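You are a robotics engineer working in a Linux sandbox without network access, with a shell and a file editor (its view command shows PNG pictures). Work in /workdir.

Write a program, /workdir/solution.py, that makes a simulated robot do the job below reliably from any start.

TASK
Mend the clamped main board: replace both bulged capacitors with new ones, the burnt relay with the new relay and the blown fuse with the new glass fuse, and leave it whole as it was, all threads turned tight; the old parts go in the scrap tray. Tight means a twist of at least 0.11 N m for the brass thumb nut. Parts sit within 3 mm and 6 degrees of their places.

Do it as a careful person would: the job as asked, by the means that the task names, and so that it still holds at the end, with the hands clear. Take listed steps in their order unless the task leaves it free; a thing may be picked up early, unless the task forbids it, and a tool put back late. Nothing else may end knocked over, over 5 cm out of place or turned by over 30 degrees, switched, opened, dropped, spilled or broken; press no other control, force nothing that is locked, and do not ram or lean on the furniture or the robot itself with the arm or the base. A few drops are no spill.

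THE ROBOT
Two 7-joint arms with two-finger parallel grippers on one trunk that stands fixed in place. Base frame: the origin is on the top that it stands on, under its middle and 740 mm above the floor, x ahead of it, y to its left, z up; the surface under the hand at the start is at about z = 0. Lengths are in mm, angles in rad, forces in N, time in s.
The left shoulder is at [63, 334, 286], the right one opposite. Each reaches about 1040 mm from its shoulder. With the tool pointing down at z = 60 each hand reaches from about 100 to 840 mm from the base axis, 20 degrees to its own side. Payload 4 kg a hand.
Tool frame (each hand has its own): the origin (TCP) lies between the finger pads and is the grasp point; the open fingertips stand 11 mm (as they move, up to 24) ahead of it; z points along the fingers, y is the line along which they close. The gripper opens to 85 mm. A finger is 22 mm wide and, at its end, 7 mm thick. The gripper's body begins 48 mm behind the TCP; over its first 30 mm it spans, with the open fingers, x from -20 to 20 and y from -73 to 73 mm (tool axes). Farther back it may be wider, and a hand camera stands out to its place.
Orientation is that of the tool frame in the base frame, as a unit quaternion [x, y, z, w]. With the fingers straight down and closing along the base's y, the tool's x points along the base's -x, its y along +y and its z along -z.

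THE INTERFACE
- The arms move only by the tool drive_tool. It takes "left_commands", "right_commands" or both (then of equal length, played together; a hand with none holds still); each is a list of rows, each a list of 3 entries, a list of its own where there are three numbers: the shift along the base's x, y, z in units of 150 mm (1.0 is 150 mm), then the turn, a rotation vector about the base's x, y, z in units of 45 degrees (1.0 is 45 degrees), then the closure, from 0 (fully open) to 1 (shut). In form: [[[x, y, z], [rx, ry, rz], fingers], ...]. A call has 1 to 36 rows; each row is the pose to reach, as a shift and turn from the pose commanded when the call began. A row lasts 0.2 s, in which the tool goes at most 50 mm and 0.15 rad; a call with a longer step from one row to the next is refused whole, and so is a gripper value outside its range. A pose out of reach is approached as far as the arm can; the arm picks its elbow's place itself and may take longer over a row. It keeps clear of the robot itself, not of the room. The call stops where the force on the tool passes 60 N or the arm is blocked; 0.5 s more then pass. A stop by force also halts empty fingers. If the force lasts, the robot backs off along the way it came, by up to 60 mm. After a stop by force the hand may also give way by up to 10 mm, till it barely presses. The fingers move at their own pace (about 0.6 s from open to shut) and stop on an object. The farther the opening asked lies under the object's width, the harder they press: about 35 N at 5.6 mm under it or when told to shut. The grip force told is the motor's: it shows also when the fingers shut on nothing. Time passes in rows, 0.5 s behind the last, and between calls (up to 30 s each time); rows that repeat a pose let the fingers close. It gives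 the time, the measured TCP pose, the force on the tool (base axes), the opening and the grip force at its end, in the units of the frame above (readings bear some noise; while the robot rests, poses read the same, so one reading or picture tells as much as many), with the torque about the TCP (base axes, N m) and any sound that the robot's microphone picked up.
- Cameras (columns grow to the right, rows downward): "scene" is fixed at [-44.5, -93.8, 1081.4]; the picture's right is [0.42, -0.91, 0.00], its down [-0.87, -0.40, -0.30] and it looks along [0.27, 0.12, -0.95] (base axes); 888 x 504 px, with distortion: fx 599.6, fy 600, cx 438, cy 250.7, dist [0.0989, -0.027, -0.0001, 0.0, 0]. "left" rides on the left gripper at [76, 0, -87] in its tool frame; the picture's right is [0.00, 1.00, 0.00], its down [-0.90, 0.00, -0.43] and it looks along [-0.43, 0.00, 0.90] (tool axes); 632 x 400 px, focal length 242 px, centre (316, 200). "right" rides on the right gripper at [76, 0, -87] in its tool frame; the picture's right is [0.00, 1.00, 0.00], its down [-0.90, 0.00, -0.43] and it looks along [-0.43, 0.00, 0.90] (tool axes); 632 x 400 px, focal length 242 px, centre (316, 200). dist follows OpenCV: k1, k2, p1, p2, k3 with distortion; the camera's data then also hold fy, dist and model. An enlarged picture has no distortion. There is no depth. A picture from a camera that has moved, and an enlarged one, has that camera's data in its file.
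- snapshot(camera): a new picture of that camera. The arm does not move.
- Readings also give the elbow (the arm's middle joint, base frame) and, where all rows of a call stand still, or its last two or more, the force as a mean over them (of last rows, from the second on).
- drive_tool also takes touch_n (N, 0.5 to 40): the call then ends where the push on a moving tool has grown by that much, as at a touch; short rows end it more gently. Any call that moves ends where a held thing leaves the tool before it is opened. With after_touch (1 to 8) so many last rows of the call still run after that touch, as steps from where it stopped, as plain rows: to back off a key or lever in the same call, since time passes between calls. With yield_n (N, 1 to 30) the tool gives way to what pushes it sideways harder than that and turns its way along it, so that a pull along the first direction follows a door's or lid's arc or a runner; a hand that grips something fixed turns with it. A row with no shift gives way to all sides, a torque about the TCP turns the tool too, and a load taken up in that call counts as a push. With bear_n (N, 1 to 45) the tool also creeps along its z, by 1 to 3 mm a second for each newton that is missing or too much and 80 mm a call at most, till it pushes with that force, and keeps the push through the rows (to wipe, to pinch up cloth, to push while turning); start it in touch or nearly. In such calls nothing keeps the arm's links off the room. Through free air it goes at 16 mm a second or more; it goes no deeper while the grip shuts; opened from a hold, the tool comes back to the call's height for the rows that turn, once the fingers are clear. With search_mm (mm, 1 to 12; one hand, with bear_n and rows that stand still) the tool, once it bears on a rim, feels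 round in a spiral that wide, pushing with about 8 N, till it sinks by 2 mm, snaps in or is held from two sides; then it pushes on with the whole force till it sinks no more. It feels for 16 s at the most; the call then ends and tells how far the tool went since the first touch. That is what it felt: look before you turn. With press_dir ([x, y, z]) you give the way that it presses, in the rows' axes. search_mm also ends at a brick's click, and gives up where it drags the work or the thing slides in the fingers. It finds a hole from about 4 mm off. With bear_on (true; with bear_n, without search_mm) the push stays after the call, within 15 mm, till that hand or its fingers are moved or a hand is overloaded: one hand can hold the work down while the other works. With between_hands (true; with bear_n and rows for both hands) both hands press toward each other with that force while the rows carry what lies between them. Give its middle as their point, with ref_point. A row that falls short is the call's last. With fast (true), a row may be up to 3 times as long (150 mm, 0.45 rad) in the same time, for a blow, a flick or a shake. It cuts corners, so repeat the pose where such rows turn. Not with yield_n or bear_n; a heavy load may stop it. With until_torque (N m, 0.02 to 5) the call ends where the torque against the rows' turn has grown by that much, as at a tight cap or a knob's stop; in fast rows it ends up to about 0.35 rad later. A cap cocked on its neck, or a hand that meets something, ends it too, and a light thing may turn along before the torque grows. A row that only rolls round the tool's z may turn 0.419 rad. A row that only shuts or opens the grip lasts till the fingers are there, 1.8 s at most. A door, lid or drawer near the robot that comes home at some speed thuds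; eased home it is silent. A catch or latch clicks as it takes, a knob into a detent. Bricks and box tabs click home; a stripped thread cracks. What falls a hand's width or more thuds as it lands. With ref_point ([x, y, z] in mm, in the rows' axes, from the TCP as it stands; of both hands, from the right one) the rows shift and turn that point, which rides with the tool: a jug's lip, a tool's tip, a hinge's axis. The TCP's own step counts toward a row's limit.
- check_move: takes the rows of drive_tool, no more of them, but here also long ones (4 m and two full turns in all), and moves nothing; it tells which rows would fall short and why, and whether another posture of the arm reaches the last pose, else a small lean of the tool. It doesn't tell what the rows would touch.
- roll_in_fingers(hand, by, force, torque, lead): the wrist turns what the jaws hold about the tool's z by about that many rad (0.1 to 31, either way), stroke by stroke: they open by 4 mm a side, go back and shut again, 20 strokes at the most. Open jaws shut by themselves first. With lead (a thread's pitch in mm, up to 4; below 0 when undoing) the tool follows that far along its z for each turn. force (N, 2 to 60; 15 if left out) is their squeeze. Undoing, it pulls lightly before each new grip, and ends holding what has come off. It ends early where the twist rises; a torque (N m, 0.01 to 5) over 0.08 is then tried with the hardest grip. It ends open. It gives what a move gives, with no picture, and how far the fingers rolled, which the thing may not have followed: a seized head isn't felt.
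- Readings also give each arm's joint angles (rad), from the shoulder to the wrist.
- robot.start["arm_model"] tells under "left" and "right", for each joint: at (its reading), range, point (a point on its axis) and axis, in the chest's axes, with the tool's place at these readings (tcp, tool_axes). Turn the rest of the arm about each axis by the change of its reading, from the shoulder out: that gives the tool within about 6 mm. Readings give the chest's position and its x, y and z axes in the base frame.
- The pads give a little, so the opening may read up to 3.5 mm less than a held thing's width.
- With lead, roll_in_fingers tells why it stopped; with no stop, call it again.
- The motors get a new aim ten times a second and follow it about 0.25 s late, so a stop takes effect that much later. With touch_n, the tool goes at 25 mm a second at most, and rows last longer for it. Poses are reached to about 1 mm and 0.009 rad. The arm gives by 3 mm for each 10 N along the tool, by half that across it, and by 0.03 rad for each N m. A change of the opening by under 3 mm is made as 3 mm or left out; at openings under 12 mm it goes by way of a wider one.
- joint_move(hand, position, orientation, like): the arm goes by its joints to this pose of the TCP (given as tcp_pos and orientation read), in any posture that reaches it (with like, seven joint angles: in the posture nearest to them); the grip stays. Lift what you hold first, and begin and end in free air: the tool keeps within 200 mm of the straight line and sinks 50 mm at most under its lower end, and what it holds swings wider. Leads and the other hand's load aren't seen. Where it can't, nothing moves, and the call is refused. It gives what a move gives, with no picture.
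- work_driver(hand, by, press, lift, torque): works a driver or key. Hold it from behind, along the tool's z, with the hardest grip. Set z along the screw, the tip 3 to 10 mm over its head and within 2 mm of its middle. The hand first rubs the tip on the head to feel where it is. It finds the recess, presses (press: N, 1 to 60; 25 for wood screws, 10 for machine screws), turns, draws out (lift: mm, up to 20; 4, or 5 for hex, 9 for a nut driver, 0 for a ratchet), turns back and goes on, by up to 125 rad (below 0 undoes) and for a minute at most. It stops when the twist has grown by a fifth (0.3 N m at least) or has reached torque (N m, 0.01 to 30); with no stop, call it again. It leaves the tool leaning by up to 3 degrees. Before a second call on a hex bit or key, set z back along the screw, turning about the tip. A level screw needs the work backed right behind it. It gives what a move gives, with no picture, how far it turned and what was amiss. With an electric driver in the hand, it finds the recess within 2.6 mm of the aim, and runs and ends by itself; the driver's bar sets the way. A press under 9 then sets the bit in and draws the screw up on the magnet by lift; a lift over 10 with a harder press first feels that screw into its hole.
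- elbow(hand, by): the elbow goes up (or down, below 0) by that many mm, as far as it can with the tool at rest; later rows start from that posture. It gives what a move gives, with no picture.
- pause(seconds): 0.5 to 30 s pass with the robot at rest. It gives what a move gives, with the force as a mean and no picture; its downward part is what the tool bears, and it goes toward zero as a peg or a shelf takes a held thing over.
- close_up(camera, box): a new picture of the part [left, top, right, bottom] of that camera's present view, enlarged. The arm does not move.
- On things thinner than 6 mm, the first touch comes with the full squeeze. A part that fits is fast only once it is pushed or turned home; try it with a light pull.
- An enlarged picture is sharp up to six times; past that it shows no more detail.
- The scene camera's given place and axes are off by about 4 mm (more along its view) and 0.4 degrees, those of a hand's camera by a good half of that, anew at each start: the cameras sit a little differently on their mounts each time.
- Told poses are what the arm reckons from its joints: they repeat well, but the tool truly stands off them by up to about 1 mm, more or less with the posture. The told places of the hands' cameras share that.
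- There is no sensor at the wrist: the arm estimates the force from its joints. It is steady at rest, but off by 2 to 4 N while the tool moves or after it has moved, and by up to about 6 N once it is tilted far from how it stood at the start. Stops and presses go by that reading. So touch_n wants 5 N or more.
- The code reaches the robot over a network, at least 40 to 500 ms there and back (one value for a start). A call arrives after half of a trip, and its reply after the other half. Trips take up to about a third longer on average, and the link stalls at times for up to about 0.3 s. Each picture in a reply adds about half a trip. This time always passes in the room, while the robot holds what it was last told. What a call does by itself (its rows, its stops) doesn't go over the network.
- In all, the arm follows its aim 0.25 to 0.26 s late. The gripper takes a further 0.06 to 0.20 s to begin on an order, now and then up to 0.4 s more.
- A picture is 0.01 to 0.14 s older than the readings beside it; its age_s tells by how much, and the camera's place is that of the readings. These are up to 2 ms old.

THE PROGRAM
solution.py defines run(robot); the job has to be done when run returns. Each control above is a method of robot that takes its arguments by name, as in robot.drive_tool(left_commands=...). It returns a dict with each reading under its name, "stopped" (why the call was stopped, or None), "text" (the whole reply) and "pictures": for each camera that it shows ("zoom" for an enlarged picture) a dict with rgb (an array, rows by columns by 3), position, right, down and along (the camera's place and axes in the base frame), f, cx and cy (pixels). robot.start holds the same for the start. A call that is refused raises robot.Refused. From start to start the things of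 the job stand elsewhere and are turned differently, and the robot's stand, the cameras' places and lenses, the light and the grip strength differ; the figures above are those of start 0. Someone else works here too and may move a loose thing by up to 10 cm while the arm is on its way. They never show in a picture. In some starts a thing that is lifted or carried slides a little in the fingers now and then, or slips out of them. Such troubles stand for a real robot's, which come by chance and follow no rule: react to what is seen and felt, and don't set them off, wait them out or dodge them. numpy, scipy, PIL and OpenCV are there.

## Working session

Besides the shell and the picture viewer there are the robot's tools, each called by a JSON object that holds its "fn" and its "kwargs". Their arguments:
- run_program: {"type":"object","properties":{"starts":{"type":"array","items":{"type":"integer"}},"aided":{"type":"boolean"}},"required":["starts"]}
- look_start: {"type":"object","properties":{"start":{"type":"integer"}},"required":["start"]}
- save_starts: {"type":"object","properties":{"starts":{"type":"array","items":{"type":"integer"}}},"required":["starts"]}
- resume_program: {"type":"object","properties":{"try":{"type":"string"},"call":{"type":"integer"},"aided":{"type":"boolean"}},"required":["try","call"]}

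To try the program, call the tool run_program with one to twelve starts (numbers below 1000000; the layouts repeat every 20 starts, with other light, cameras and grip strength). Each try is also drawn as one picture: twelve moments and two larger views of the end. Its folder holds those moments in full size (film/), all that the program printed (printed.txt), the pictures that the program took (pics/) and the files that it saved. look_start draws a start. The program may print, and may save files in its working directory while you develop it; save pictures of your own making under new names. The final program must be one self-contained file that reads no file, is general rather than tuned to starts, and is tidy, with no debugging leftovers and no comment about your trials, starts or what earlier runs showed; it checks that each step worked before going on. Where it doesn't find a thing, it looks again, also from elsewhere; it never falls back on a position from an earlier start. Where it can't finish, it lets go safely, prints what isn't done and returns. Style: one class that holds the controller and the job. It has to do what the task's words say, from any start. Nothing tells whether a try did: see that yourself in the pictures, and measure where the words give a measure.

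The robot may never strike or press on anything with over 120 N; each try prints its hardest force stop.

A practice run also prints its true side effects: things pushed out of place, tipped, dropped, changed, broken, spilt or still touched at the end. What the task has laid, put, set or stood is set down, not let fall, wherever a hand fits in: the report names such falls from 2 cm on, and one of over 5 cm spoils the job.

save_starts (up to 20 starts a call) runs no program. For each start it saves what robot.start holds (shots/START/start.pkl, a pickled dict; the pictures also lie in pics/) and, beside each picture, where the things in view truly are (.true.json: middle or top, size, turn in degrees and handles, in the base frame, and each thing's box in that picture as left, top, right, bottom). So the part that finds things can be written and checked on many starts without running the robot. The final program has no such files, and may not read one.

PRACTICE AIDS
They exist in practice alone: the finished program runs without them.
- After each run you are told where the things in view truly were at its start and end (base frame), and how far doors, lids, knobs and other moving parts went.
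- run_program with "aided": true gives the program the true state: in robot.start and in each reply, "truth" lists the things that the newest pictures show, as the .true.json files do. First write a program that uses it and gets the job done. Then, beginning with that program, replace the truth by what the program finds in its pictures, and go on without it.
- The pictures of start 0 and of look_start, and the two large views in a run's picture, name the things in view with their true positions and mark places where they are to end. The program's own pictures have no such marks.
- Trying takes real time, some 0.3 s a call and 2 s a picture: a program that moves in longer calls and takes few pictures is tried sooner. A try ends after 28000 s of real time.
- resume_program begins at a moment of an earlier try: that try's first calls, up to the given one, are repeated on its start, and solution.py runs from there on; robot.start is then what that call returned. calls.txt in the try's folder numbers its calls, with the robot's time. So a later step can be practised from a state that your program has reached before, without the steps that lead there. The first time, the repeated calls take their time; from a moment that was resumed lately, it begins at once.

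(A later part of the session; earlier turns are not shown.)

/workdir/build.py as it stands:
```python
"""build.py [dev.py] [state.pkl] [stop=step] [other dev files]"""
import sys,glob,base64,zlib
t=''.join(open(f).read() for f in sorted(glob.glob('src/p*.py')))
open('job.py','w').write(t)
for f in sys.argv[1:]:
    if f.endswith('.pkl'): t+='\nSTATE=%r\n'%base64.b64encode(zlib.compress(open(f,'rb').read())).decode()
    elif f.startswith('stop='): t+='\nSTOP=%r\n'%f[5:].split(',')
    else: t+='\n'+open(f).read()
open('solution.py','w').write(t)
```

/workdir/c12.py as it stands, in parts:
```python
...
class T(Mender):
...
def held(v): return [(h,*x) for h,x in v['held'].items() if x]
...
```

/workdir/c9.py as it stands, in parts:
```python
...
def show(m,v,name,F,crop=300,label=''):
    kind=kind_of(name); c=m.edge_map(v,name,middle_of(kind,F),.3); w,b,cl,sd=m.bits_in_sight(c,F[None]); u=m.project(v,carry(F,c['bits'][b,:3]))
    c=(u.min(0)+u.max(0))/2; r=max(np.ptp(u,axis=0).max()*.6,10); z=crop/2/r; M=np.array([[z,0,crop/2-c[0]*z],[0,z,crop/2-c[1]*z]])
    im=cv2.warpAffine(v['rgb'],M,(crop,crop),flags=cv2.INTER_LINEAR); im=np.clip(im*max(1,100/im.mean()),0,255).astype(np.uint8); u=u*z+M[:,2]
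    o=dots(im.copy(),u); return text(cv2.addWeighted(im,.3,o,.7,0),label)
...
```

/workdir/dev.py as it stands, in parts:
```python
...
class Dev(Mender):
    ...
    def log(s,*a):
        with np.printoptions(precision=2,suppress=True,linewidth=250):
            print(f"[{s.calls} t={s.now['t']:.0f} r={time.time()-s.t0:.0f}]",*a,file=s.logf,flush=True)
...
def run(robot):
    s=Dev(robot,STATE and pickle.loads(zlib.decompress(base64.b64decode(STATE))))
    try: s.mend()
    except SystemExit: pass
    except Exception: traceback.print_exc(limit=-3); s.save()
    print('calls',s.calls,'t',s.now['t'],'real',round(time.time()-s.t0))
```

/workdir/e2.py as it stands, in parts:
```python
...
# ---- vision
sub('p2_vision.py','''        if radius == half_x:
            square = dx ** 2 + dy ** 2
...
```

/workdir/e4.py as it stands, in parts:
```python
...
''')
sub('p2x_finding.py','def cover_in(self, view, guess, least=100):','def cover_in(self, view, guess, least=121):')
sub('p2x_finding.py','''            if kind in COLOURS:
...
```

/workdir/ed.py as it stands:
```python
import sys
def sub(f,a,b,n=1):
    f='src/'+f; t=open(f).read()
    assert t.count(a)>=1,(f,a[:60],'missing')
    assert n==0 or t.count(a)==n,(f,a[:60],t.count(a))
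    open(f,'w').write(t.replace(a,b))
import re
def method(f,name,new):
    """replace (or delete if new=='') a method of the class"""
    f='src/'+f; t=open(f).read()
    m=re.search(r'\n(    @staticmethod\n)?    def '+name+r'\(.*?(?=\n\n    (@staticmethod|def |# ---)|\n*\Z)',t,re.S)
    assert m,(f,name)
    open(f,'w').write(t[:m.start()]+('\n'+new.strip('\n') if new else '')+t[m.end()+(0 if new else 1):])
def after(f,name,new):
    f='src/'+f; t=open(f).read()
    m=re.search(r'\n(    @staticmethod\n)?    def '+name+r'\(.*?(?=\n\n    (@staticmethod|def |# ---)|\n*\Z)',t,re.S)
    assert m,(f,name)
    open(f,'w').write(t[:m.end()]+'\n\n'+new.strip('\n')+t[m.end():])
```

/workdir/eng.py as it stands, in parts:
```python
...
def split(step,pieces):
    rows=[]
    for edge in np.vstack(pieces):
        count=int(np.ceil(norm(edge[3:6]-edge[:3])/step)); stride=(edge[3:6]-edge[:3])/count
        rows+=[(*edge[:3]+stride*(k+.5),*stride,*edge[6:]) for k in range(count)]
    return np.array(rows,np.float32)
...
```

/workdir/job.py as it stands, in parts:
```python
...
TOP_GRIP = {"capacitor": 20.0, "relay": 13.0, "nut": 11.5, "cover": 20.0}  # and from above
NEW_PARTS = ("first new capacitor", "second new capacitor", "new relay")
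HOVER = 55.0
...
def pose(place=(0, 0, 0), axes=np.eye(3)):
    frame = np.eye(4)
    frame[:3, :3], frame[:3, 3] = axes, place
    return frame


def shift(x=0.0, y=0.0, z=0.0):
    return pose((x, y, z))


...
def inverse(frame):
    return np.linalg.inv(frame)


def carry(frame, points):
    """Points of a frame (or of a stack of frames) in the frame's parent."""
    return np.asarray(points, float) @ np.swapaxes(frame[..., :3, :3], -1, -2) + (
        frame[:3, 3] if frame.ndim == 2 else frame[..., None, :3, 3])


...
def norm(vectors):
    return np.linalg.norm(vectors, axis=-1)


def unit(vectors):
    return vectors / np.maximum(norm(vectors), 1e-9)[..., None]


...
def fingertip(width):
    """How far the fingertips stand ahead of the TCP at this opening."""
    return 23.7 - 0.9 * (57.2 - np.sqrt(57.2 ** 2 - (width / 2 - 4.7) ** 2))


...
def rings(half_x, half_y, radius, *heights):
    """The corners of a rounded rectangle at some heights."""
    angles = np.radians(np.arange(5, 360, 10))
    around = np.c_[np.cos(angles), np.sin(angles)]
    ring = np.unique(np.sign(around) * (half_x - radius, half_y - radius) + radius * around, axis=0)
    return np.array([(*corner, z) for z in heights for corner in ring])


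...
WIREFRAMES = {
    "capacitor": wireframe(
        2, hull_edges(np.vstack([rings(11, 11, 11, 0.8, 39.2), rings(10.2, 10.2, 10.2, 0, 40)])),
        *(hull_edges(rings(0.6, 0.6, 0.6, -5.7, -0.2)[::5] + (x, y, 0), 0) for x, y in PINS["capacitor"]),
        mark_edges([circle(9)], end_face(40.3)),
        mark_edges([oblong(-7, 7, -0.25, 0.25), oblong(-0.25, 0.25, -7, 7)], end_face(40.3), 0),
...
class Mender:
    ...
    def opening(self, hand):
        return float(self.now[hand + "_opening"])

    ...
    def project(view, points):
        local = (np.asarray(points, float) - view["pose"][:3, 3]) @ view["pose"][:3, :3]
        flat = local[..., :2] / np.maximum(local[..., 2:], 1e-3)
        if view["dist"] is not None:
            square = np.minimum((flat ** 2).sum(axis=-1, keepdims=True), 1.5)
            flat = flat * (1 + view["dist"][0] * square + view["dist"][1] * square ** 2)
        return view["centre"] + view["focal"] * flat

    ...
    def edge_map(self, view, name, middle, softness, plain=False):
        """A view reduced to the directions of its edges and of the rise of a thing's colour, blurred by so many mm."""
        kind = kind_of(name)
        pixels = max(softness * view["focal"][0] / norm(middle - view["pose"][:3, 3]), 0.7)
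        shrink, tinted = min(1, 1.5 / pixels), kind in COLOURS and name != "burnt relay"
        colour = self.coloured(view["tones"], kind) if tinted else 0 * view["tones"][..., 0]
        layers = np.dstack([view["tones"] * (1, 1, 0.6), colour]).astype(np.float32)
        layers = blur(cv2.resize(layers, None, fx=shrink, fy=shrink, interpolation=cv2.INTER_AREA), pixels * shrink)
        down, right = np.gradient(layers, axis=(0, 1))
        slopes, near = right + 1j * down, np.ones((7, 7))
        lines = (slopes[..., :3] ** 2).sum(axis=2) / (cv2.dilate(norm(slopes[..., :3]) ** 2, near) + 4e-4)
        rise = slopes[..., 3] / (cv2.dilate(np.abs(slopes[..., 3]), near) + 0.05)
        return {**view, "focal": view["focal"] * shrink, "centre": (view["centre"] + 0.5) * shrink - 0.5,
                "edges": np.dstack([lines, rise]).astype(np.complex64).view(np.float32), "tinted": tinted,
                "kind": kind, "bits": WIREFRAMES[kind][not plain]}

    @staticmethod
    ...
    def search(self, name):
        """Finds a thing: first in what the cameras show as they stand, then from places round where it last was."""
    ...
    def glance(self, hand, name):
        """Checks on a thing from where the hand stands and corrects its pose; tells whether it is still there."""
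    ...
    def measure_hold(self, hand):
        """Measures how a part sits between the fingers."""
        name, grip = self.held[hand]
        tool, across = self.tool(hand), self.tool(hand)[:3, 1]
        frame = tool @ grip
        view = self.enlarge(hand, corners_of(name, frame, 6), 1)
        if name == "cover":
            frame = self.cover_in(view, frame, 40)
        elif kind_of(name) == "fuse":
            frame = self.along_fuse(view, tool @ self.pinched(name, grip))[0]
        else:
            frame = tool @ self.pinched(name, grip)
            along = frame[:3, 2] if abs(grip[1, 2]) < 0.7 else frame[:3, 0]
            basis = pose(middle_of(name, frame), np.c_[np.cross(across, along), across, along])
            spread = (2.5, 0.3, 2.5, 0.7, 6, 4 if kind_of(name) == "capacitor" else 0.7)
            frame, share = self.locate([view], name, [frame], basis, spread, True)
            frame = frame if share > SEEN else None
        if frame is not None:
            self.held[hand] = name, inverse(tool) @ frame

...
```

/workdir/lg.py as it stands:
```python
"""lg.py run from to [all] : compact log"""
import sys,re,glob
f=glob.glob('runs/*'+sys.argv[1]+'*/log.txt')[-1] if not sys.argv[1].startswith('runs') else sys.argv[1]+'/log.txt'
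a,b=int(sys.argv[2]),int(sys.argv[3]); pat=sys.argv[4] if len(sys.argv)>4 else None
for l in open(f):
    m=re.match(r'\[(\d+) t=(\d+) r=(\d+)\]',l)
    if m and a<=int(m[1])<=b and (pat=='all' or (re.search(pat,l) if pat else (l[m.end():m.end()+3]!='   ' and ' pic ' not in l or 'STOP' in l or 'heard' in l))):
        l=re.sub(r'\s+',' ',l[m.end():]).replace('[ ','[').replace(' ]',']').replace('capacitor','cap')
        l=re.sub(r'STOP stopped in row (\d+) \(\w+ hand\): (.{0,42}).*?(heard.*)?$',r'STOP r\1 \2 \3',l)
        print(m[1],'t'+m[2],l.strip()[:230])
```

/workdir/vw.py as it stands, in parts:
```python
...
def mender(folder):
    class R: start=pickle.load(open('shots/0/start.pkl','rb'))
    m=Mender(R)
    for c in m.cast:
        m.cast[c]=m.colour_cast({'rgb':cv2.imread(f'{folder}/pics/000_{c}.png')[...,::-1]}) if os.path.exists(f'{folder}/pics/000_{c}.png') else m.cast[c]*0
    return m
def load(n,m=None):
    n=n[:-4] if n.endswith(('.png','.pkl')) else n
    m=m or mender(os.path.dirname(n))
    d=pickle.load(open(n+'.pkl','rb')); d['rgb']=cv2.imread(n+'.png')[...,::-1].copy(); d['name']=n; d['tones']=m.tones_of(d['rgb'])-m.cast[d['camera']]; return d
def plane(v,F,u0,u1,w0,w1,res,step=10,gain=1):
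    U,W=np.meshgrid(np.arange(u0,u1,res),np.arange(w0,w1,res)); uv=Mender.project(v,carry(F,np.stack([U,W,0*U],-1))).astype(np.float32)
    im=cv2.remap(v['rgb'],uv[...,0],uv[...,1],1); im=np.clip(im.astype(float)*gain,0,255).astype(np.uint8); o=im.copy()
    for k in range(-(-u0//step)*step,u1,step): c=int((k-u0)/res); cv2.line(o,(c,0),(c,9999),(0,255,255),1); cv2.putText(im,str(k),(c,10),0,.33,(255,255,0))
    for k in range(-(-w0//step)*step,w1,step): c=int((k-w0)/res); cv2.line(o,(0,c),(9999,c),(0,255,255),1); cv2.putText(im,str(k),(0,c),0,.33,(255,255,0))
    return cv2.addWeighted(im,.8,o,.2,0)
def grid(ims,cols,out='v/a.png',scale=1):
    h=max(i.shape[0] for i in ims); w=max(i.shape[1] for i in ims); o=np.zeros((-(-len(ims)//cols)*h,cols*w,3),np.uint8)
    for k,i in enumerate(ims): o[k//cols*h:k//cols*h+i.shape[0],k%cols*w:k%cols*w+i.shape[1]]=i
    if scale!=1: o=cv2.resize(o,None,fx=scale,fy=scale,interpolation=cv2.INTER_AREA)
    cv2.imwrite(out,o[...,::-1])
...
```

```bash
cd /workdir && python3 lg.py 016_start304 243 420 'hold |holes|snap' | grep -v 'pic ' | cut -c1-110 | sed 's/first new cap/c1/;s/second new cap/c2/' | head -24;  python3 lg.py 016_start304 255 285 all | cut -c1-150; for s in 301 303 306 309 310 307; do echo == $s; python3 lg.py 016_start$s 0 999 'holes|snap' | grep -v 'pic ' | grep -B1 snap | cut -c1-110; done
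```

```text
243 t538 hold c1 mid [0.98 -0.45 22.28] d [0.82 -0.45 -0.59] [-0.37 -0.01 -1.3] 0.38
255 t568 hold c1 mid [0.96 0.08 22.34] d [-0.02 0.52 0.07] [0.31 -0.02 -1.16] 0.35
256 t568 holes [240.04 84.79 35.5] [-0.3 0.1 0.]
266 t581 hold c1 mid [-0.04 0.14 22.57] d [-1. 0.06 0.22] [0.76 0.49 1.95] 0.34
267 t581 holes [240.24 84.69 35.5] [-0.1 0. 0.]
276 t593 hold c1 mid [0.18 0.21 22.04] d [0.22 0.07 -0.53] [-0.72 -0.13 -1.88] 0.36
277 t593 holes [239.94 85.09 35.5] [-0.4 0.4 0.]
288 t608 hold c1 mid [0.85 -0.01 21.44] d [0.67 -0.22 -0.6] [0.05 0.99 0.73] 0.35
289 t608 holes [240.34 84.89 35.5] [0. 0.2 0.]
298 t620 hold c1 mid [-0.75 0.17 22.13] d [-1.6 0.18 0.69] [0.34 -0.83 -0.03] 0.34
299 t620 holes [240.04 84.79 35.5] [-0.3 0.1 0.]
307 t630 hold c1 mid [0.09 -0.02 23.09] d [0.84 -0.19 0.96] [0.13 -1. -0.14] 0.34
308 t630 holes [240.14 84.59 35.5] [-0.2 -0.1 0.]
317 t642 hold c1 mid [0.11 -0.12 21.69] d [0.01 -0.1 -1.4] [-0.76 0.05 -1.14] 0.36
318 t642 holes [240.14 84.99 35.5] [-0.2 0.3 0.]
328 t655 hold c1 mid [0.21 -0.2 22.09] d [0.1 -0.08 0.4] [0.22 1.11 -1.] 0.35
329 t655 holes [240.34 84.69 35.5] [0. 0. 0.]
338 t667 hold c1 mid [0.43 -0.18 21.59] d [0.22 0.02 -0.5] [-0.21 -1.26 -1.] 0.35
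339 t667 holes [240.34 84.89 35.5] [0. 0.2 0.]
350 t681 hold c1 mid [-0.4 -0.03 22.03] d [-0.83 0.14 0.45] [0.02 -1.05 0.09] 0.35
351 t681 holes [240.14 84.89 35.5] [-0.2 0.2 0.]
360 t693 hold c1 mid [-0.09 0.14 21.98] d [0.31 0.17 -0.05] [1.02 0.93 1.78] 0.34
361 t693 holes [240.14 84.89 35.5] [-0.2 0.2 0.]
372 t707 hold c1 mid [0.23 -0.17 21.64] d [0.31 -0.31 -0.34] [-0.63 -0.26 -1.13] 0.36
255 t568 pic v057_measure_hold_first_new_cap
255 t568 hold first new cap mid [0.96 0.08 22.34] d [-0.02 0.52 0.07] [0.31 -0.02 -1.16] 0.35
256 t568 pic v058_find_holes_first_new_cap
256 t568 holes [240.04 84.79 35.5] [-0.3 0.1 0.]
257 t571 d r 1 plug_in [240.6 86. 132.5] F [0.9 -0.6 0.8] Tz -0.02 op 22.1
258 t572 d r 2 press_home/plug_in [239. 85.7 85.3] F [2.2 0.6 -0.3] Tz 0.15 op 22.1
259 t573 d r 2 settle/press_home [241.7 85.6 86.8] F [1.7 0.8 -0.9] Tz 0.16 op 22.1
260 t574 d r 2 settle/press_home [239.2 85.8 85.5] F [1.7 1.1 -0.3] Tz 0.16 op 22.1
261 t576 d r 6 press_home/plug_in [239.5 85.4 82.3] F [0.9 -1.1 5.7] Tz 0.11 op 22.1
262 t578 d r 7 press_home/plug_in [239.5 85.4 82.1] F [0.3 -2.6 11.6] Tz 0.08 op 22.1
263 t579 d r 4 press_home/plug_in [239.7 85.5 81.8] F [0.5 -3. 13.4] Tz 0.12 op 22.1
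264 t580 d r 1 press_home/plug_in [239.7 85.4 82.3] F [1. -0.2 2.3] Tz 0.1 op 22.1
265 t581 d r 3 plug_in [240.5 85.2 132.6] F [0. 0.7 0.4] Tz 0.07 op 22.1
266 t581 pic v059_measure_hold_first_new_cap
266 t581 hold first new cap mid [-0.04 0.14 22.57] d [-1. 0.06 0.22] [0.76 0.49 1.95] 0.34
267 t581 pic v060_find_holes_first_new_cap
267 t581 holes [240.24 84.69 35.5] [-0.1 0. 0.]
268 t584 d r 1 plug_in [240.1 84.3 133.4] F [0.7 0.4 1.3] Tz -0.08 op 22.1
269 t585 d r 2 press_home/plug_in [240.7 84.2 85.4] F [0.4 2. 2.5] Tz 0.09 op 22.1
270 t587 d r 6 press_home/plug_in [240.7 85.1 83.2] F [-0.2 0.6 7.3] Tz 0.06 op 22.1
271 t589 d r 7 press_home/plug_in [240.8 85.1 82.6] F [-1. -0.8 11.9] Tz -0.02 op 22.1
272 t590 d r 5 press_home/plug_in [240.9 85.1 82.1] F [-1.2 -1.8 14.9] Tz 0.04 op 22.1
273 t591 d r 1 press_home/plug_in [240.7 84.9 82.9] F [1.2 1.1 4.3] Tz 0.03 op 22.1
274 t592 d r 3 plug_in [240.2 84.6 133.1] F [0.8 0.6 -1.1] Tz 0.03 op 22.1
275 t593 d r 1 convey/approach [241.3 84.8 132.9] F [0.3 0.2 -0.6] Tz 0.05 op 22.1
276 t593 pic v061_measure_hold_first_new_cap
276 t593 hold first new cap mid [0.18 0.21 22.04] d [0.22 0.07 -0.53] [-0.72 -0.13 -1.88] 0.36
277 t593 pic v062_find_holes_first_new_cap
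277 t593 holes [239.94 85.09 35.5] [-0.4 0.4 0.]
278 t596 d r 1 plug_in [239.8 86.1 132.9] F [0. 0.2 0.8] Tz 0.12 op 22.1
279 t597 d r 2 press_home/plug_in [239.3 85.6 85.1] F [0.4 1.1 0.3] Tz 0.08 op 22.1
280 t598 d r 2 settle/press_home [240.8 86.7 85.3] F [0.3 0.9 1.] Tz 0.02 op 22.1
281 t599 d r 2 settle/press_home [240. 86.2 85.8] F [0.3 0.9 0.7] Tz 0.01 op 22.1
282 t601 d r 6 press_home/plug_in [240.2 85.6 82.8] F [0.3 -2. 5.5] Tz 0.1 op 22.1
283 t603 d r 7 press_home/plug_in [240.3 85.7 81.8] F [-0.1 -3.5 11.2] Tz 0.14 op 22.1
284 t604 d r 5 press_home/plug_in [240.3 85.9 80.1] F [-0.3 -4.3 12.5] Tz 0.16 op 22.1
285 t605 d r 1 press_home/plug_in [240.4 85.7 80.1] F [0.4 -0.8 2.5] Tz 0.15 op 22.1
== 301
463 t912 holes [289.27 184.48 35.5] [-0.1 0.2 0.]
468 t923 d l 7 press_home/plug_in [290.8 186.9 77.3] F [-3.2 0.5 12.5] Tz 0.16 op 22.1 heard: snap
--
565 t1113 holes [288.97 112.18 35.5] [-0.3 -0.1 0.]
570 t1123 d l 6 press_home/plug_in [290.6 113.1 78.5] F [-2.5 1.9 10.3] Tz 0.09 op 22.1 heard: snap
633 t1234 holes [289.03 76.28 35.5] [-0.2 0. 0.]
639 t1246 d l 5 press_home/plug_in [290.1 77. 70.2] F [-4.2 2.6 15.4] Tz 0.02 op 28.1 heard: snap
688 t1334 d l 8 press_home/clip_in [240.7 120.5 67.5] F [-2.5 2.4 5.9] Tz -0.42 op 6.0 heard: snap
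== 303
246 t587 holes [239.77 135.48 35.5] [-0.3 0.4 0.]
254 t601 d l 5 press_home/plug_in [240.1 136.3 78.3] F [-0.9 -2.4 11.] Tz -0.01 op 21.1 heard: snap
== 306
390 t779 holes [288.81 134.17 35.5] [-0.2 -0.1 0.]
395 t789 d l 7 press_home/plug_in [289.9 136. 78.] F [-0.1 0.7 9.5] Tz -0.12 op 22.1 heard: snap
450 t875 holes [289.22 62.47 35.5] [0.1 0.2 0.]
456 t886 d l 5 press_home/plug_in [289.2 64. 78.5] F [1.5 -1. 11.9] Tz 0.02 op 22.1 heard: snap
== 309
389 t696 holes [188.92 83.99 35.5] [-0.2 0.2 0.]
396 t708 d l 7 press_home/plug_in [189.5 86.2 78.2] F [-1. 1.7 12.2] Tz 0.05 op 21.1 heard: snap
== 310
406 t778 holes [240.56 83.53 35.5] [-0.2 0.2 0.]
411 t789 d l 7 press_home/plug_in [239.3 86. 76.2] F [0.9 2.3 8.7] Tz -0.17 op 21.2 heard: snap
== 307
346 t844 holes [289.74 233.22 35.5] [0.1 -0.1 0.]
353 t858 d l 6 press_home/plug_in [290.2 234.1 77.9] F [-0.9 3.3 15.7] Tz -0.1 op 21.8 heard: snap stops so fa
--
438 t1012 holes [289.67 161.32 35.5] [0. 0. 0.]
444 t1025 d l 5 press_home/plug_in [289.8 162.6 78.6] F [-1.9 0.1 11.5] Tz 0.04 op 22.1 heard: snap stops so f
--
625 t1323 holes [289.49 125.42 35.5] [-0.2 0.1 0.]
631 t1335 d l 5 press_home/plug_in [290.5 127.8 74.3] F [-2.2 3.2 16.] Tz -0.04 op 27.9 heard: snap stops so f
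673 t1408 d l 8 press_home/clip_in [240.1 171.3 67.5] F [0.4 -2.9 9.4] Tz -0.22 op 6.5 heard: snap stops so fa
```

```bash
cd /workdir && python3 -c "
import json,glob
f=glob.glob('shots/3/**/*.true.json',recursive=True)[0]; d=json.load(open(f)); d=d if isinstance(d,list) else d.get('things',d)
print([x for x in d if 'capac' in str(x)][:1])"
cat > c13.py <<'E'
from c9 import *
out=[]
for s,ids in ((304,(57,59)),(301,(62,63)),(309,(73,74)),(310,(61,62))):
    R=f'runs/016_start{s}'; m=mender(R)
    for i in ids[:1]:
        fs=sorted(glob.glob(f'{R}/v*measure_hold*first*.png')); f=[f for f in fs if int(f.split('/')[-1][1:4])>=i][2]
        v=load(f,m); h=v['camera']; n,g=v['held'][h]; F=v['tool'][h]@g
        out.append(show(m,v,n,F,400,f'{s} {h}')); print(f,h,v['tool'][h][:3,:3].round(2).tolist(),g[:3,:3].round(3).tolist())
grid(out,4)
E
python3 c13.py
```

```text
[{'name': 'filter capacitor', 'centre': [126.0, -8.0, 11.0], 'size': [22.0, 22.0, 46.0], 'yaw': -33.0, 'tilt': 90, 'foot_top_z': [0.0, 22.0], 'box': [531, 373, 555, 404]}]
runs/016_start304/v061_measure_hold_first_new_capacitor.png right [[-0.02, -1.0, -0.01], [-1.0, 0.02, 0.01], [-0.01, 0.01, -1.0]] [[-0.013, -1.0, -0.008], [-1.0, 0.013, 0.012], [-0.012, 0.009, -1.0]]
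runs/016_start301/v065_measure_hold_first_new_capacitor.png left [[0.01, -1.0, -0.01], [-1.0, -0.01, 0.01], [-0.01, 0.01, -1.0]] [[0.005, -1.0, -0.009], [-1.0, -0.005, 0.002], [-0.002, 0.009, -1.0]]
runs/016_start309/v076_measure_hold_first_new_capacitor.png left [[0.03, -1.0, -0.02], [-1.0, -0.03, -0.02], [0.02, 0.02, -1.0]] [[0.023, -1.0, 0.019], [-1.0, -0.023, 0.017], [-0.017, -0.019, -1.0]]
runs/016_start310/v064_measure_hold_first_new_capacitor.png left [[0.21, -0.98, -0.01], [-0.98, -0.21, 0.01], [-0.01, 0.01, -1.0]] [[0.212, -0.977, -0.011], [-0.977, -0.212, 0.007], [-0.009, 0.009, -1.0]]
```

View /workdir/v/a.png

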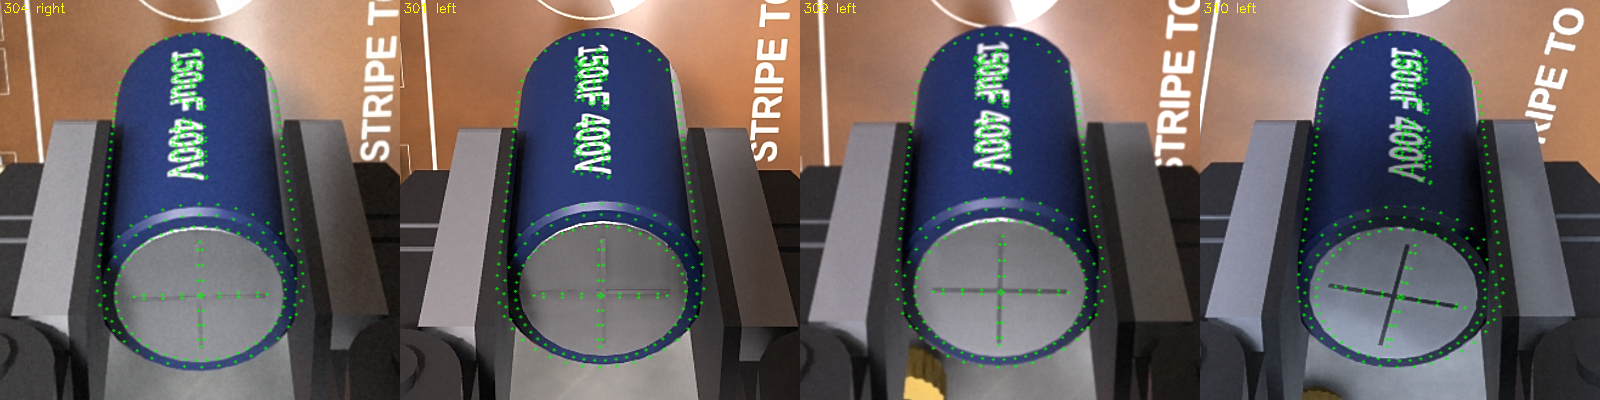

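```bash
cd /workdir && cat > pr.py <<'E'
"""pr.py run... : table of presses"""
import sys,re,glob,numpy as np
np.set_printoptions(precision=1,suppress=True)
V=lambda s: np.array(s.split(),float)
for R in sys.argv[1:]:
    f=glob.glob('runs/*'+R+'*/log.txt')[-1]; rows=[]; cur=None; hold=holes=None
    for l in open(f):
        if a:=re.search(r'hold (.*) mid \[(.*?)\]',l): hold=(a[1],V(a[2]))
        if a:=re.search(r'holes \[(.*?)\]',l): holes=V(a[1])
        if a:=re.search(r'\[(\d+) .* d (\w) \d+ press_home/plug_in \[(.*?)\] F \[(.*?)\]',l):
            if cur is None: cur=[]; rows.append((a[1],a[2],hold,holes,cur))
            cur.append((V(a[3]),V(a[4]),'snap' in l))
        elif 'settle' not in l: cur=None
    print('==',R)
    for c,h,hold,holes,cur in rows:
        print(c,h,hold[0][-11:-6],hold[1][[0,2]],'at',(cur[1][0]-holes)[:2],'z',*[f"{p[2]:.1f}{'*'*s}" for p,F,s in cur[1:-1]],'F',cur[-2][1],'end',(cur[-1][0]-holes)[:2] if any(s for *_,s in cur) else '')
E
python3 pr.py 016_start304 | head -32; python3 pr.py 016_start301 016_start309
```

```text
== 016_start304
258 r w cap [ 1.  22.3] at [-0.5  0.6] z 82.3 82.1 81.8 F [ 0.5 -3.  13.4] end 
269 r w cap [-0.  22.6] at [0.5 0.4] z 83.2 82.6 82.1 F [-1.2 -1.8 14.9] end 
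279 r w cap [ 0.2 22. ] at [0.3 0.5] z 82.8 81.8 80.1 F [-0.3 -4.3 12.5] end 
291 r w cap [ 0.8 21.4] at [ 0.3 -0.6] z 82.4 81.9 81.9 F [-1.2 -2.4 15.9] end 
301 r w cap [-0.8 22.1] at [ 1.1 -0.4] z 82.9 82.4 82.1 F [-1.4 -2.3 15.4] end 
310 r w cap [ 0.1 23.1] at [-1.1  0.1] z 82.9 82.9 82.9 F [ 0.7 -1.7 15. ] end 
320 r w cap [ 0.1 21.7] at [1.4 1.6] z 82.9 82.9 82.9 F [-1.4 -2.6 12.1] end 
331 r w cap [ 0.2 22.1] at [-1.2 -0.4] z 82.4 82.0 81.7 F [-0.1 -1.9 15.1] end 
341 r w cap [ 0.4 21.6] at [ 0.4 -0.4] z 82.3 81.9 81.9 F [ 1.2 -1.4 15. ] end 
353 r w cap [-0.4 22. ] at [-1.   1.1] z 82.2 81.9 81.7 F [ 2.3 -0.7 13.4] end 
363 r w cap [-0.1 22. ] at [-0.1  0. ] z 83.2 82.1 82.0 F [-0.2 -1.5 14.8] end 
375 r w cap [ 0.2 21.6] at [-0.   0.4] z 82.0 81.3 80.1 F [-0.6 -1.5 11.6] end 
384 r w cap [ 0.1 21.9] at [0.5 1.1] z 82.2 81.5 81.5 F [-2.  -1.9 13.6] end 
396 r w cap [-0.1 21.7] at [-0.  -0.7] z 82.5 82.0 81.9 F [ 0.2 -2.3 13.6] end 
408 r w cap [ 0.5 21.3] at [1.4 0.9] z 82.2 81.8 81.7 F [-1.1 -0.7 13.8] end 
419 r w cap [ 0.4 21.7] at [-0.3 -0.2] z 82.1 81.2 79.6 F [-0.7 -1.2 12. ] end 
431 r w cap [ 0.1 21.3] at [1.6 1. ] z 82.2 82.1 82.0 F [-2.8 -2.  14. ] end 
441 r w cap [ 0.2 21.3] at [-0.2 -0.6] z 81.9 81.9 81.9 F [-0.1 -1.7 15.8] end 
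451 r w cap [ 0.2 21.4] at [ 1.  -0.2] z 81.9 81.7 81.7 F [ 0.2 -3.5 13.8] end 
461 r w cap [-0.2 21.3] at [-0.4  1.4] z 81.6 81.2 79.5 F [ 1.1 -2.4 11.7] end 
473 r w cap [ 0.1 21.3] at [0.8 1.2] z 81.8 81.1 81.0 F [-1.6 -1.8 13.3] end 
483 r w cap [-0.1 21.5] at [0.3 0.1] z 81.8 80.9 80.9 F [ 0.  -2.3 14.3] end 
494 r w cap [-0.3 21.9] at [0.6 0.4] z 82.3 81.5 81.5 F [-0.2 -1.5 15.7] end 
505 r w cap [-0.2 21. ] at [ 0.1 -0.9] z 81.7 81.0 81.0 F [ 0.3 -2.6 13.1] end 
516 r w cap [ 0.  21.4] at [1.9 0.7] z 81.7 81.5 81.4 F [-1.6 -1.  13.4] end 
527 r w cap [-0.5 21.3] at [-1.2  0.2] z 82.1 82.1 82.1 F [ 0.9 -0.8 11.8] end 
537 r w cap [-0.5 21.7] at [1.3 0.6] z 81.7 81.1 81.0 F [-0.5 -3.1 14.2] end 
547 r w cap [-0.3 21.4] at [-0.7 -0.3] z 81.9 81.9 81.9 F [ 0.5 -2.1 13.5] end 
557 r w cap [-0.4 21.5] at [1.5 0.3] z 81.7 81.6 81.6 F [-0.7 -1.6 13.2] end 
567 r w cap [-0.3 21.2] at [-0.6  1.3] z 81.4 81.1 80.9 F [-0.3 -1.3 14.1] end 
577 r w cap [-0.7 21.6] at [-0.1  0.9] z 81.7 80.8 79.5 F [-0.4 -0.6 11.6] end 
== 016_start301
253 l w cap [ 1.9 22.8] at [1.3 1.5] z 83.5 82.8 80.8 F [-1.6  0.4 14.5] end 
264 l w cap [ 2.3 23. ] at [1.6 1.7] z 83.3 82.9 82.9 F [-3.7  1.5 19.9] end 
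273 l w cap [ 2.  23.8] at [1.7 2.5] z 84.2 83.5 83.0 F [-3.2  1.5 16.4] end 
283 l w cap [ 1.6 24.1] at [1.4 0.4] z 83.6 83.3 83.1 F [-3.4  3.1 18.1] end 
293 l w cap [ 1.7 23.4] at [1.8 1.4] z 83.4 83.3 83.2 F [-4.2  1.5 19.7] end 
302 l w cap [ 1.3 23.9] at [0.6 1.6] z 84.4 83.4 83.2 F [-3.5  0.8 19. ] end 
312 l w cap [ 1.6 23.1] at [1.5 2.2] z 83.4 82.9 82.9 F [-3.2  1.  20.1] end 
324 l w cap [ 1.6 23.6] at [-0.2  0.4] z 83.7 83.7 83.7 F [-3.4  1.3 19.4] end 
334 l w cap [ 2.  22.6] at [2.  1.1] z 83.4 83.1 82.8 F [-4.6  1.7 17.4] end 
344 l w cap [ 1.9 23.2] at [0.7 2.7] z 83.4 82.5 80.9 F [-1.3 -2.4 12.3] end 
354 l w cap [ 1.9 22.5] at [1.8 1.5] z 83.2 82.7 82.7 F [-5.8  0.1 18.5] end 
364 l w cap [ 1.4 23.3] at [1.8 1.8] z 83.5 83.2 82.8 F [-3.4  2.3 19.1] end 
374 l w cap [ 0.9 23.5] at [1.8 2.7] z 84.2 83.0 82.6 F [-3.7  0.4 20.7] end 
385 l w cap [ 1.6 22.9] at [1.4 1.5] z 83.4 82.9 82.5 F [-3.3  3.6 18.8] end 
395 l w cap [ 0.7 23.5] at [2.6 2.5] z 83.7 83.0 82.9 F [-3.3  2.1 19. ] end 
404 l w cap [ 0.9 23.8] at [0.8 2.5] z 84.2 82.9 82.3 F [-2.1  0.4 18.3] end 
414 l w cap [ 0.6 23.2] at [3.  2.9] z 83.9 83.0 82.9 F [-3.7  0.3 19.7] end 
424 l w cap [-0.  23.5] at [0.3 0.4] z 83.3 83.3 83.3 F [-4.5  1.6 18.8] end 
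434 l w cap [ 1.4 22.5] at [2.7 2.6] z 83.1 82.7 82.6 F [-4.5  1.1 18.7] end 
445 l w cap [ 0.8 23.2] at [0.9 2.9] z 83.2 82.4 80.4 F [-1.8 -0.7 12.2] end 
455 l w cap [ 1.3 23.1] at [1.7 2.8] z 82.7 82.0 82.0 F [-2.8  1.8 19.1] end 
465 l w cap [-0.  23.6] at [1.2 2.2] z 82.6 80.5 77.3* 77.2 F [-4.3  1.  22.6] end [1.4 2.5]
539 l w cap [ 1.7 23.4] at [0.7 1.5] z 83.8 83.5 82.8 F [-2.2  1.3 16.7] end 
548 l w cap [ 1.7 24. ] at [0.9 1.7] z 84.0 83.0 81.7 F [-0.9  0.4 12.5] end 
557 l w cap [ 2.  23.2] at [0.9 2.6] z 83.5 81.6 81.0 F [-3.4  0.5 15.2] end 
567 l w cap [ 1.7 23.7] at [1.1 0.7] z 83.6 81.9 78.5* 78.4 F [-4.5  4.3 22.8] end [1.4 1. ]
635 l new [ 0.4 23.5] at [0.7 0.6] z 76.5 75.0 73.1 70.2* F [-4.2  2.6 15.4] end [1.  0.8]
== 016_start309
276 l w cap [ 0.8 24. ] at [0.9 1.1] z 84.7 84.7 84.7 F [-1.8  2.9 19.1] end 
288 l w cap [ 0.6 24.6] at [0.8 1.6] z 84.4 83.7 83.5 F [-0.6  3.1 17.4] end 
299 l w cap [ 1.1 23.6] at [1.3 2.4] z 84.5 83.9 83.9 F [-2.1  2.7 19.1] end 
309 l w cap [ 1.3 23.4] at [1.3 1. ] z 83.9 82.3 81.1 F [-1.1  1.8 16.5] end 
319 l w cap [ 1.2 23.4] at [2.5 1.9] z 83.9 83.8 83.8 F [-1.5  2.3 19.5] end 
328 l w cap [ 1.  24.1] at [-0.   1.8] z 84.6 83.9 83.8 F [ 0.1  4.6 18.6] end 
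338 l w cap [ 1.2 23.5] at [1.9 2. ] z 83.7 83.4 83.3 F [-3.6  0.7 19.8] end 
348 l w cap [ 1.2 23.7] at [0.4 0.3] z 84.7 84.7 84.7 F [-2.7  1.9 17.8] end 
360 l w cap [ 1.5 23.7] at [2.4 0.2] z 84.6 84.6 84.6 F [-1.9  3.4 18.9] end 
370 l w cap [ 0.6 23.6] at [0.4 2.7] z 83.9 83.5 83.3 F [ 1.   2.5 19.1] end 
380 l w cap [ 0.2 24.1] at [1.1 2. ] z 84.8 83.8 83.4 F [-1.8  2.7 18.6] end 
391 l w cap [ 0.9 23.6] at [0.4 2.2] z 83.7 81.5 78.2* 78.1 F [-1.2  2.3 22.6] end [0.6 2.2]
```

```bash
cd /workdir && cat > e1.py <<'E'
from ed import *
sub('p2_vision.py','''        return {**view, "focal": view["focal"] * shrink, "centre": (view["centre"] + 0.5) * shrink - 0.5,
                "edges": np.dstack([lines, rise]).astype(np.complex64).view(np.float32), "tinted": tinted,
                "kind": kind, "bits": WIREFRAMES[kind][not plain]}
''','''        chart = {**view, "focal": view["focal"] * shrink, "centre": (view["centre"] + 0.5) * shrink - 0.5,
                 "edges": np.dstack([lines, rise]).astype(np.complex64).view(np.float32), "tinted": tinted,
                 "kind": kind, "bits": WIREFRAMES[kind][not plain]}
        for corners in view.get("masks", ()):
            cv2.fillConvexPoly(chart["edges"], cv2.convexHull(self.project(chart, corners).round().astype(np.int32)), 0)
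        return chart
''')
sub('p2x_finding.py','''            spread = (2.5, 0.3, 2.5, 0.7, 6, 4 if''','''            pad = rings(11, 4, 0, -15, fingertip(self.opening(hand)))
            view["masks"] = [carry(tool @ shift(y=side * (self.opening(hand) / 2 + 2.5)), pad) for side in (1, -1)]
            spread = (2.5, 1.2, 2.5, 0.7, 6, 4 if''')
E
python3 e1.py && python3 build.py && cat > c14.py <<'E'
from c12 import *
import job
T.opening=lambda s,h: s.v['opening'][h]
V=lambda s: np.array(s.split(),float)
def presses(R):
    rows=[]; cur=None
    for l in open(R+'/log.txt'):
        if a:=re.search(r'pic v(\d+)_measure',l): pic=int(a[1])
        if a:=re.search(r'holes \[(.*?)\]',l): holes=V(a[1])
        if a:=re.search(r'\[(\d+) .* d (\w) \d+ press_home/plug_in \[(.*?)\] F \[(.*?)\]',l):
            if cur is None: cur=[]; rows.append((pic,holes,cur))
            cur.append((V(a[3]),V(a[4]),'snap' in l))
        elif 'settle' not in l: cur=None
    return rows
def good(R,only=False):
    return [(pic,(cur[-2][0]-holes),any(s for *_,s in cur)) for pic,holes,cur in presses(R) if any(s for *_,s in cur) or (not only and cur[1][0][2]-cur[3][0][2]>2.2)]
def remeasure(R,pic):
    m=mender(R); m.__class__=T; v=m.v=load(glob.glob(f'{R}/v{pic:03d}*.png')[0],m); h=v['camera']; n,g=m.held[h]=v['held'][h]; m.measure_hold(h); return m,v,h,n,m.held[h][1]
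if __name__=='__main__':
  for s in (300,301,303,304,306,307,309,310):
    R=f'runs/016_start{s}'
    for pic,d,snap in good(R)[:4]:
        m,v,h,n,G=remeasure(R,pic); Tl=v['tool'][h]; tip=carry(G,(0,0,-5)); off=Tl[:3,:3]@tip
        print(s,pic,h[0],n[:5],'*'*snap,'tip',tip,'resid',(d+off)[:2],'seat z %.1f'%(d[2]+(Tl[:3,:3]@G[:3,3])[2]),'%.2f'%m.share,flush=True)
        if snap: out.append(show(m,v,n,Tl@G,300,f'{s} {pic}'))
  grid(out,5)
E
OMP_NUM_THREADS=1 python3 c14.py
```

```text
300 111 l first  tip [ 0.28  0.33 51.18] resid [-0.81 -1.27] seat z 0.8 0.24
300 115 l first * tip [ 0.48  0.49 50.47] resid [ 0.04 -0.08] seat z -1.7 0.24
300 136 l secon  tip [ 0.98 -0.12 47.63] resid [0.55 0.25] seat z 2.5 0.27
300 140 l secon  tip [ 1.81 -0.11 47.25] resid [-0.38 -0.25] seat z 2.9 0.27
301 63 l first  tip [ 2.1   1.1  47.73] resid [ 0.44 -0.45] seat z 2.6 0.27
301 81 l first  tip [ 1.47  1.11 48.15] resid [-0.21  1.07] seat z 2.2 0.28
301 101 l first  tip [-0.72  0.85 47.99] resid [-0.31  0.36] seat z 2.0 0.28
301 105 l first * tip [-1.04  0.89 48.07] resid [-0.08  0.21] seat z -1.3 0.28
303 61 l first * tip [ 0.19  0.42 48.1 ] resid [0.76 0.87] seat z -0.3 0.23
304 61 r first  tip [ 0.17 -0.16 47.57] resid [-0.08  0.98] seat z 2.0 0.26
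304 87 r first  tip [ 0.04  0.27 46.3 ] resid [-0.33 -0.88] seat z 2.8 0.24
304 117 r first  tip [-1.78  0.18 46.21] resid [0.05 0.26] seat z 2.8 0.23
304 119 r first  tip [-2.03 -0.15 46.59] resid [0.19 0.6 ] seat z 2.2 0.23
306 73 l first  tip [ 1.93  0.64 47.63] resid [-0.08  0.03] seat z 2.8 0.29
306 75 l first  tip [ 1.68  0.81 48.27] resid [-0.04  0.3 ] seat z 2.1 0.29
306 93 l first * tip [ 0.81  0.88 48.51] resid [-0.08 -0.64] seat z -1.0 0.27
306 106 l secon * tip [-0.89  0.15 48.9 ] resid [-0.63  0.57] seat z -0.9 0.23
307 93 l first * tip [-3.07 -0.05 50.86] resid [-0.45 -2.1 ] seat z -3.5 0.22
307 109 l secon  tip [-0.79 -0.22 49.1 ] resid [0.2  0.42] seat z 2.0 0.22
307 111 l secon * tip [-1.04 -0.22 48.8 ] resid [ 0.21 -0.03] seat z -0.7 0.23
307 123 l new r  tip [-0.1   0.52 44.75] resid [0.3  1.97] seat z 2.3 0.44
309 80 l first  tip [ 0.3   0.9  49.45] resid [-0.71 -0.61] seat z 1.2 0.27
309 96 l first * tip [-1.77  1.07 49.43] resid [-1.33  0.37] seat z -1.8 0.27
310 68 l first  tip [ 2.72 -0.6  46.39] resid [ 0.47 -1.71] seat z 2.6 0.28
310 80 l first  tip [ 0.28 -0.67 47.04] resid [-1.18  1.55] seat z 2.2 0.29
310 88 l first  tip [ 0.21 -0.21 46.81] resid [ 0.11 -1.26] seat z 2.0 0.29
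310 92 l first * tip [-1.55 -0.73 47.16] resid [-0.57  0.27] seat z -1.4 0.35
```

```bash
cd /workdir && cat > c15.py <<'E'
from c14 import *
o=[]
m,v,h,n,G=remeasure('runs/016_start309',76); F=v['tool'][h]@G
o.append(plane(v,F@shift(z=40),-13,13,-13,13,.04,1,1.3))
# side view of a lying cap
R='runs/016_start301'; m=mender(R)
f=sorted(glob.glob(R+'/v*glance*first*.png'))[0]; v=load(f,m); m.__class__=T; m.v=v; m.things=dict(v['things']); n='first new capacitor'; m.glance(v['camera'],n); F=m.things[n]
eye=v['pose'][:3,3]; ax=F[:3,2]; nrm=eye-F[:3,3]; print(ax@nrm,norm(nrm)); nrm=unit(nrm-ax*(ax@nrm)); B=pose(F[:3,3],np.c_[ax,np.cross(nrm,ax),nrm])
o.append(plane(v,B,-8,44,-13,13,.058,2,1.3))
grid(o,2)
E
OMP_NUM_THREADS=1 python3 c15.py
```

```text
-71.55199741502055 170.16797245617917
```

View /workdir/v/a.png

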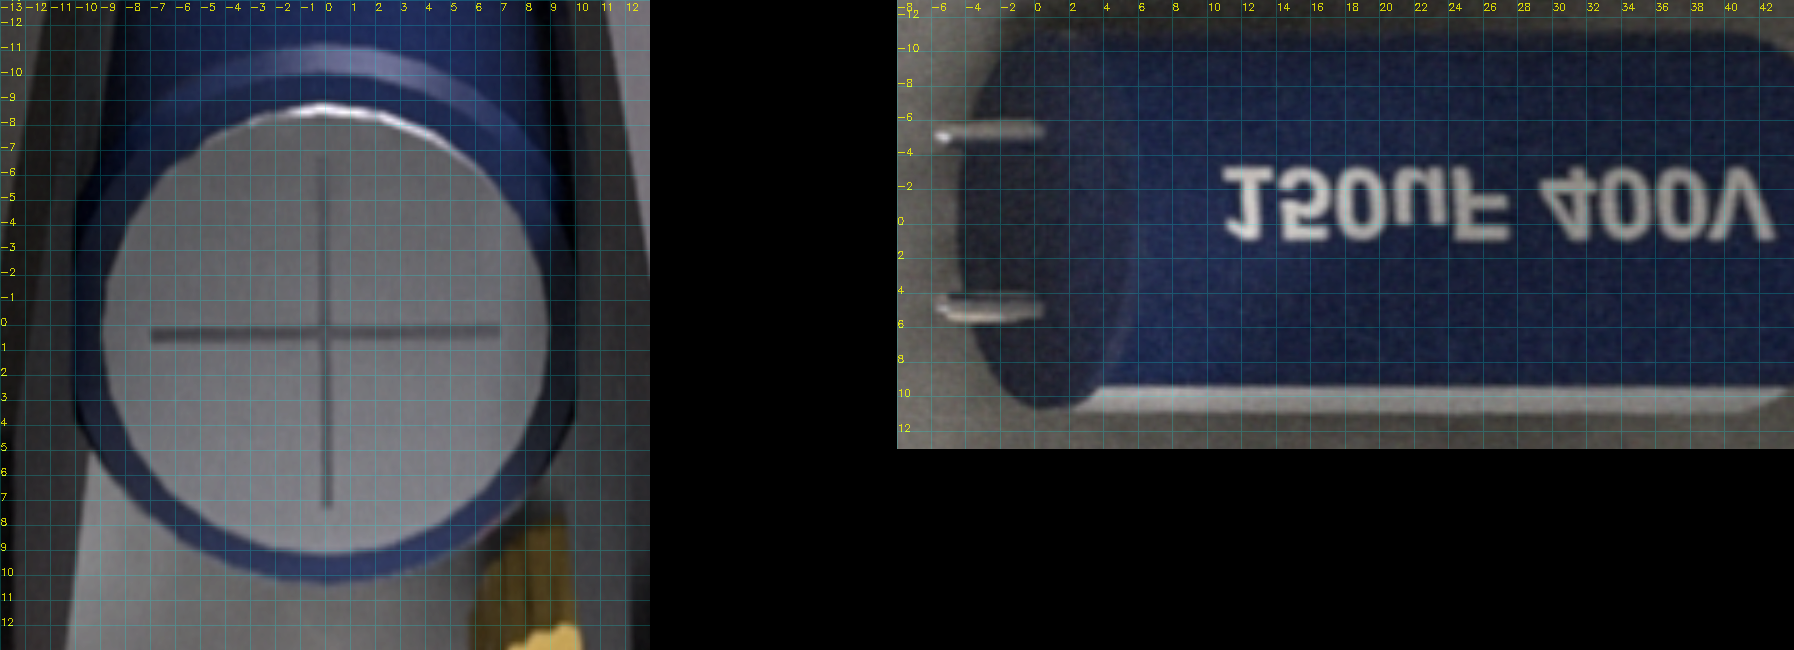

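```bash
cd /workdir && cat > c15.py <<'E'
from c14 import *
def pairs():
    P=[]
    for R in sorted(glob.glob('runs/016_start*')):
        L=[l for l in open(R+'/log.txt') if ' pic ' in l and 'capacitor' in l]
        for a,b,c,d in zip(L,L[1:],L[2:],L[3:]):
            if 'sight' in a and 'measure' in b and 'measure' in c and 'holes' in d: P.append((R,[int(re.search(r'pic v(\d+)',x)[1]) for x in (b,c)]))
    return P
def test(label,show_=False):
    D=[];S=[];t=time.time()
    for R,(a,b) in pairs():
        r=[]
        for p in (a,b,b):
            m=mender(R); m.random=np.random.default_rng(len(r)); m.__class__=T; v=m.v=load(glob.glob(f'{R}/v{p:03d}*.png')[0],m); h=v['camera']
            if not r: n,g=v['held'][h]
            m.held[h]=n,g; m.measure_hold(h); G=m.held[h][1]; r.append(np.r_[carry(G,(0,0,-5)),np.degrees(np.arctan2(G[0,0],-G[1,0]))%180-90*0]); S.append(m.share)
        r=np.array(r); r[:,3]=(r[:,3]+90)%180-90; D.append([r[1]-r[0],r[2]-r[1],r[1]])
        if show_: print(R[-3:],a,r[0],r[1]-r[0],r[2]-r[1],'%.2f'%m.share)
    D=np.array(D); print(label,len(D),'pics',np.median(np.abs(D[:,0]),0),np.percentile(np.abs(D[:,0]),85,axis=0),'same',np.median(np.abs(D[:,1]),0),'mean',D[:,2].mean(0),'share %.2f %.2f'%(np.mean(S),np.min(S)),'%.1fs'%((time.time()-t)/len(S)),flush=True)
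if __name__=='__main__':
    job.SEEN=0.1; test('now',True)
E
OMP_NUM_THREADS=1 python3 c15.py
```

```text
300 100 [-0.23  0.88 48.93 -2.52] [ 0.01  0.4   0.53 -0.24] [ 0.04 -0.1   0.02  1.19] 0.26
300 135 [ 1.34 -0.2  47.02 -1.49] [-0.31 -0.12  0.87  1.73] [-0.14  0.05  0.09 -0.07] 0.27
301 62 [ 1.24  0.16 47.73 -1.01] [ 0.49  1.    0.5  -1.01] [ 0.06 -0.09  0.22  1.91] 0.26
301 117 [ 1.54 -0.12 47.33 -0.51] [0.17 0.93 0.72 0.6 ] [-0.05  0.16  0.17  0.19] 0.27
303 60 [-0.22  0.4  48.46 -0.02] [  0.26  -0.48   1.27 -14.72] [-0.14 -0.03  0.49 -0.53] 0.23
304 56 [ 1.23 -0.36 47.21 -2.45] [-0.45  0.63  0.35 -0.41] [ 0.05 -0.25 -0.11  0.73] 0.26
306 72 [ 0.96  0.21 47.56  1.51] [1.07 0.55 0.05 0.33] [-0.19  0.06  0.19 -0.55] 0.29
306 105 [-0.28 -0.24 48.53  0.83] [-0.48  0.23  0.96 -1.47] [ 0.21  0.12 -0.58  0.19] 0.22
307 86 [-0.85  0.49 49.78  0.97] [ -0.38  -0.33  -1.77 -10.84] [-0.01 -0.04 -0.13  0.41] 0.21
307 104 [-1.39  0.09 51.67  0.67] [ 0.74 -0.31 -3.62  0.72] [-0.37 -0.01  0.65 -0.28] 0.23
309 73 [ 1.03  1.06 48.37  0.15] [ 0.41  0.3  -0.08 -0.14] [-0.16 -0.08  0.47  0.35] 0.29
310 61 [ 1.41 -0.13 47.53  0.77] [ 0.24  0.09 -0.3  11.46] [ 0.09  0.11 -0.18 -0.6 ] 0.29
310 104 [ 0.51  0.24 49.48  0.08] [-0.21  0.37 -2.4  -0.8 ] [-0.96 -0.27  2.4   0.9 ] 0.25
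now 13 pics [0.38 0.37 0.72 0.8 ] [ 0.54  0.69  1.9  10.96] same [0.14 0.09 0.19 0.53] mean [ 0.6   0.44 48.21 -1.37] share 0.26 0.21 1.5s
```

```bash
cd /workdir && cat > c16.py <<'E'
from c15 import *
R='runs/016_start301'; m=mender(R)
for p in (61,62,63,65,117,118):
    v=load(glob.glob(f'{R}/v{p:03d}*.png')[0],m); M=inverse(v['tool'][v['camera']])@v['told']; print(p,v['name'][-40:-20],M[:3,3],np.degrees(Rotation.from_matrix(M[:3,:3]).as_rotvec()),v['focal'],v['centre'])
for R,a in (('runs/016_start310',61),('runs/016_start303',60),('runs/016_start301',62)):
    for p in (a-1,a,a+1):
        m=mender(R); v=load(glob.glob(f'{R}/v{p:03d}*.png')[0],m); out.append(cv2.resize(v['rgb'][:,116:516],(300,300)))
grid(out,6)
E
OMP_NUM_THREADS=1 python3 c16.py
```

```text
61 1/v061_sight_in_hand [ 75.26   0.17 -87.28] [-20.08 -20.    88.31] [914.8 914.8] [314.1 135.8]
62 01/v062_measure_hold [ 74.53  -0.39 -86.85] [-20.   -19.95  88.43] [885.6 885.6] [310.5  30.1]
63 01/v063_measure_hold [ 75.09   0.62 -86.24] [-19.98 -20.04  88.41] [873.6 873.6] [316.   32.4]
65 01/v065_measure_hold [ 75.45   0.94 -86.35] [-19.87 -19.96  88.51] [880.5 880.5] [301.5  36.6]
117 1/v117_measure_hold_ [ 74.85  -0.76 -86.97] [-19.97 -20.03  88.33] [885.6 885.6] [306.9  30.1]
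118 1/v118_measure_hold_ [ 75.13  -0.23 -86.4 ] [-20.09 -19.78  88.28] [881.5 881.5] [316.   32.7]
```

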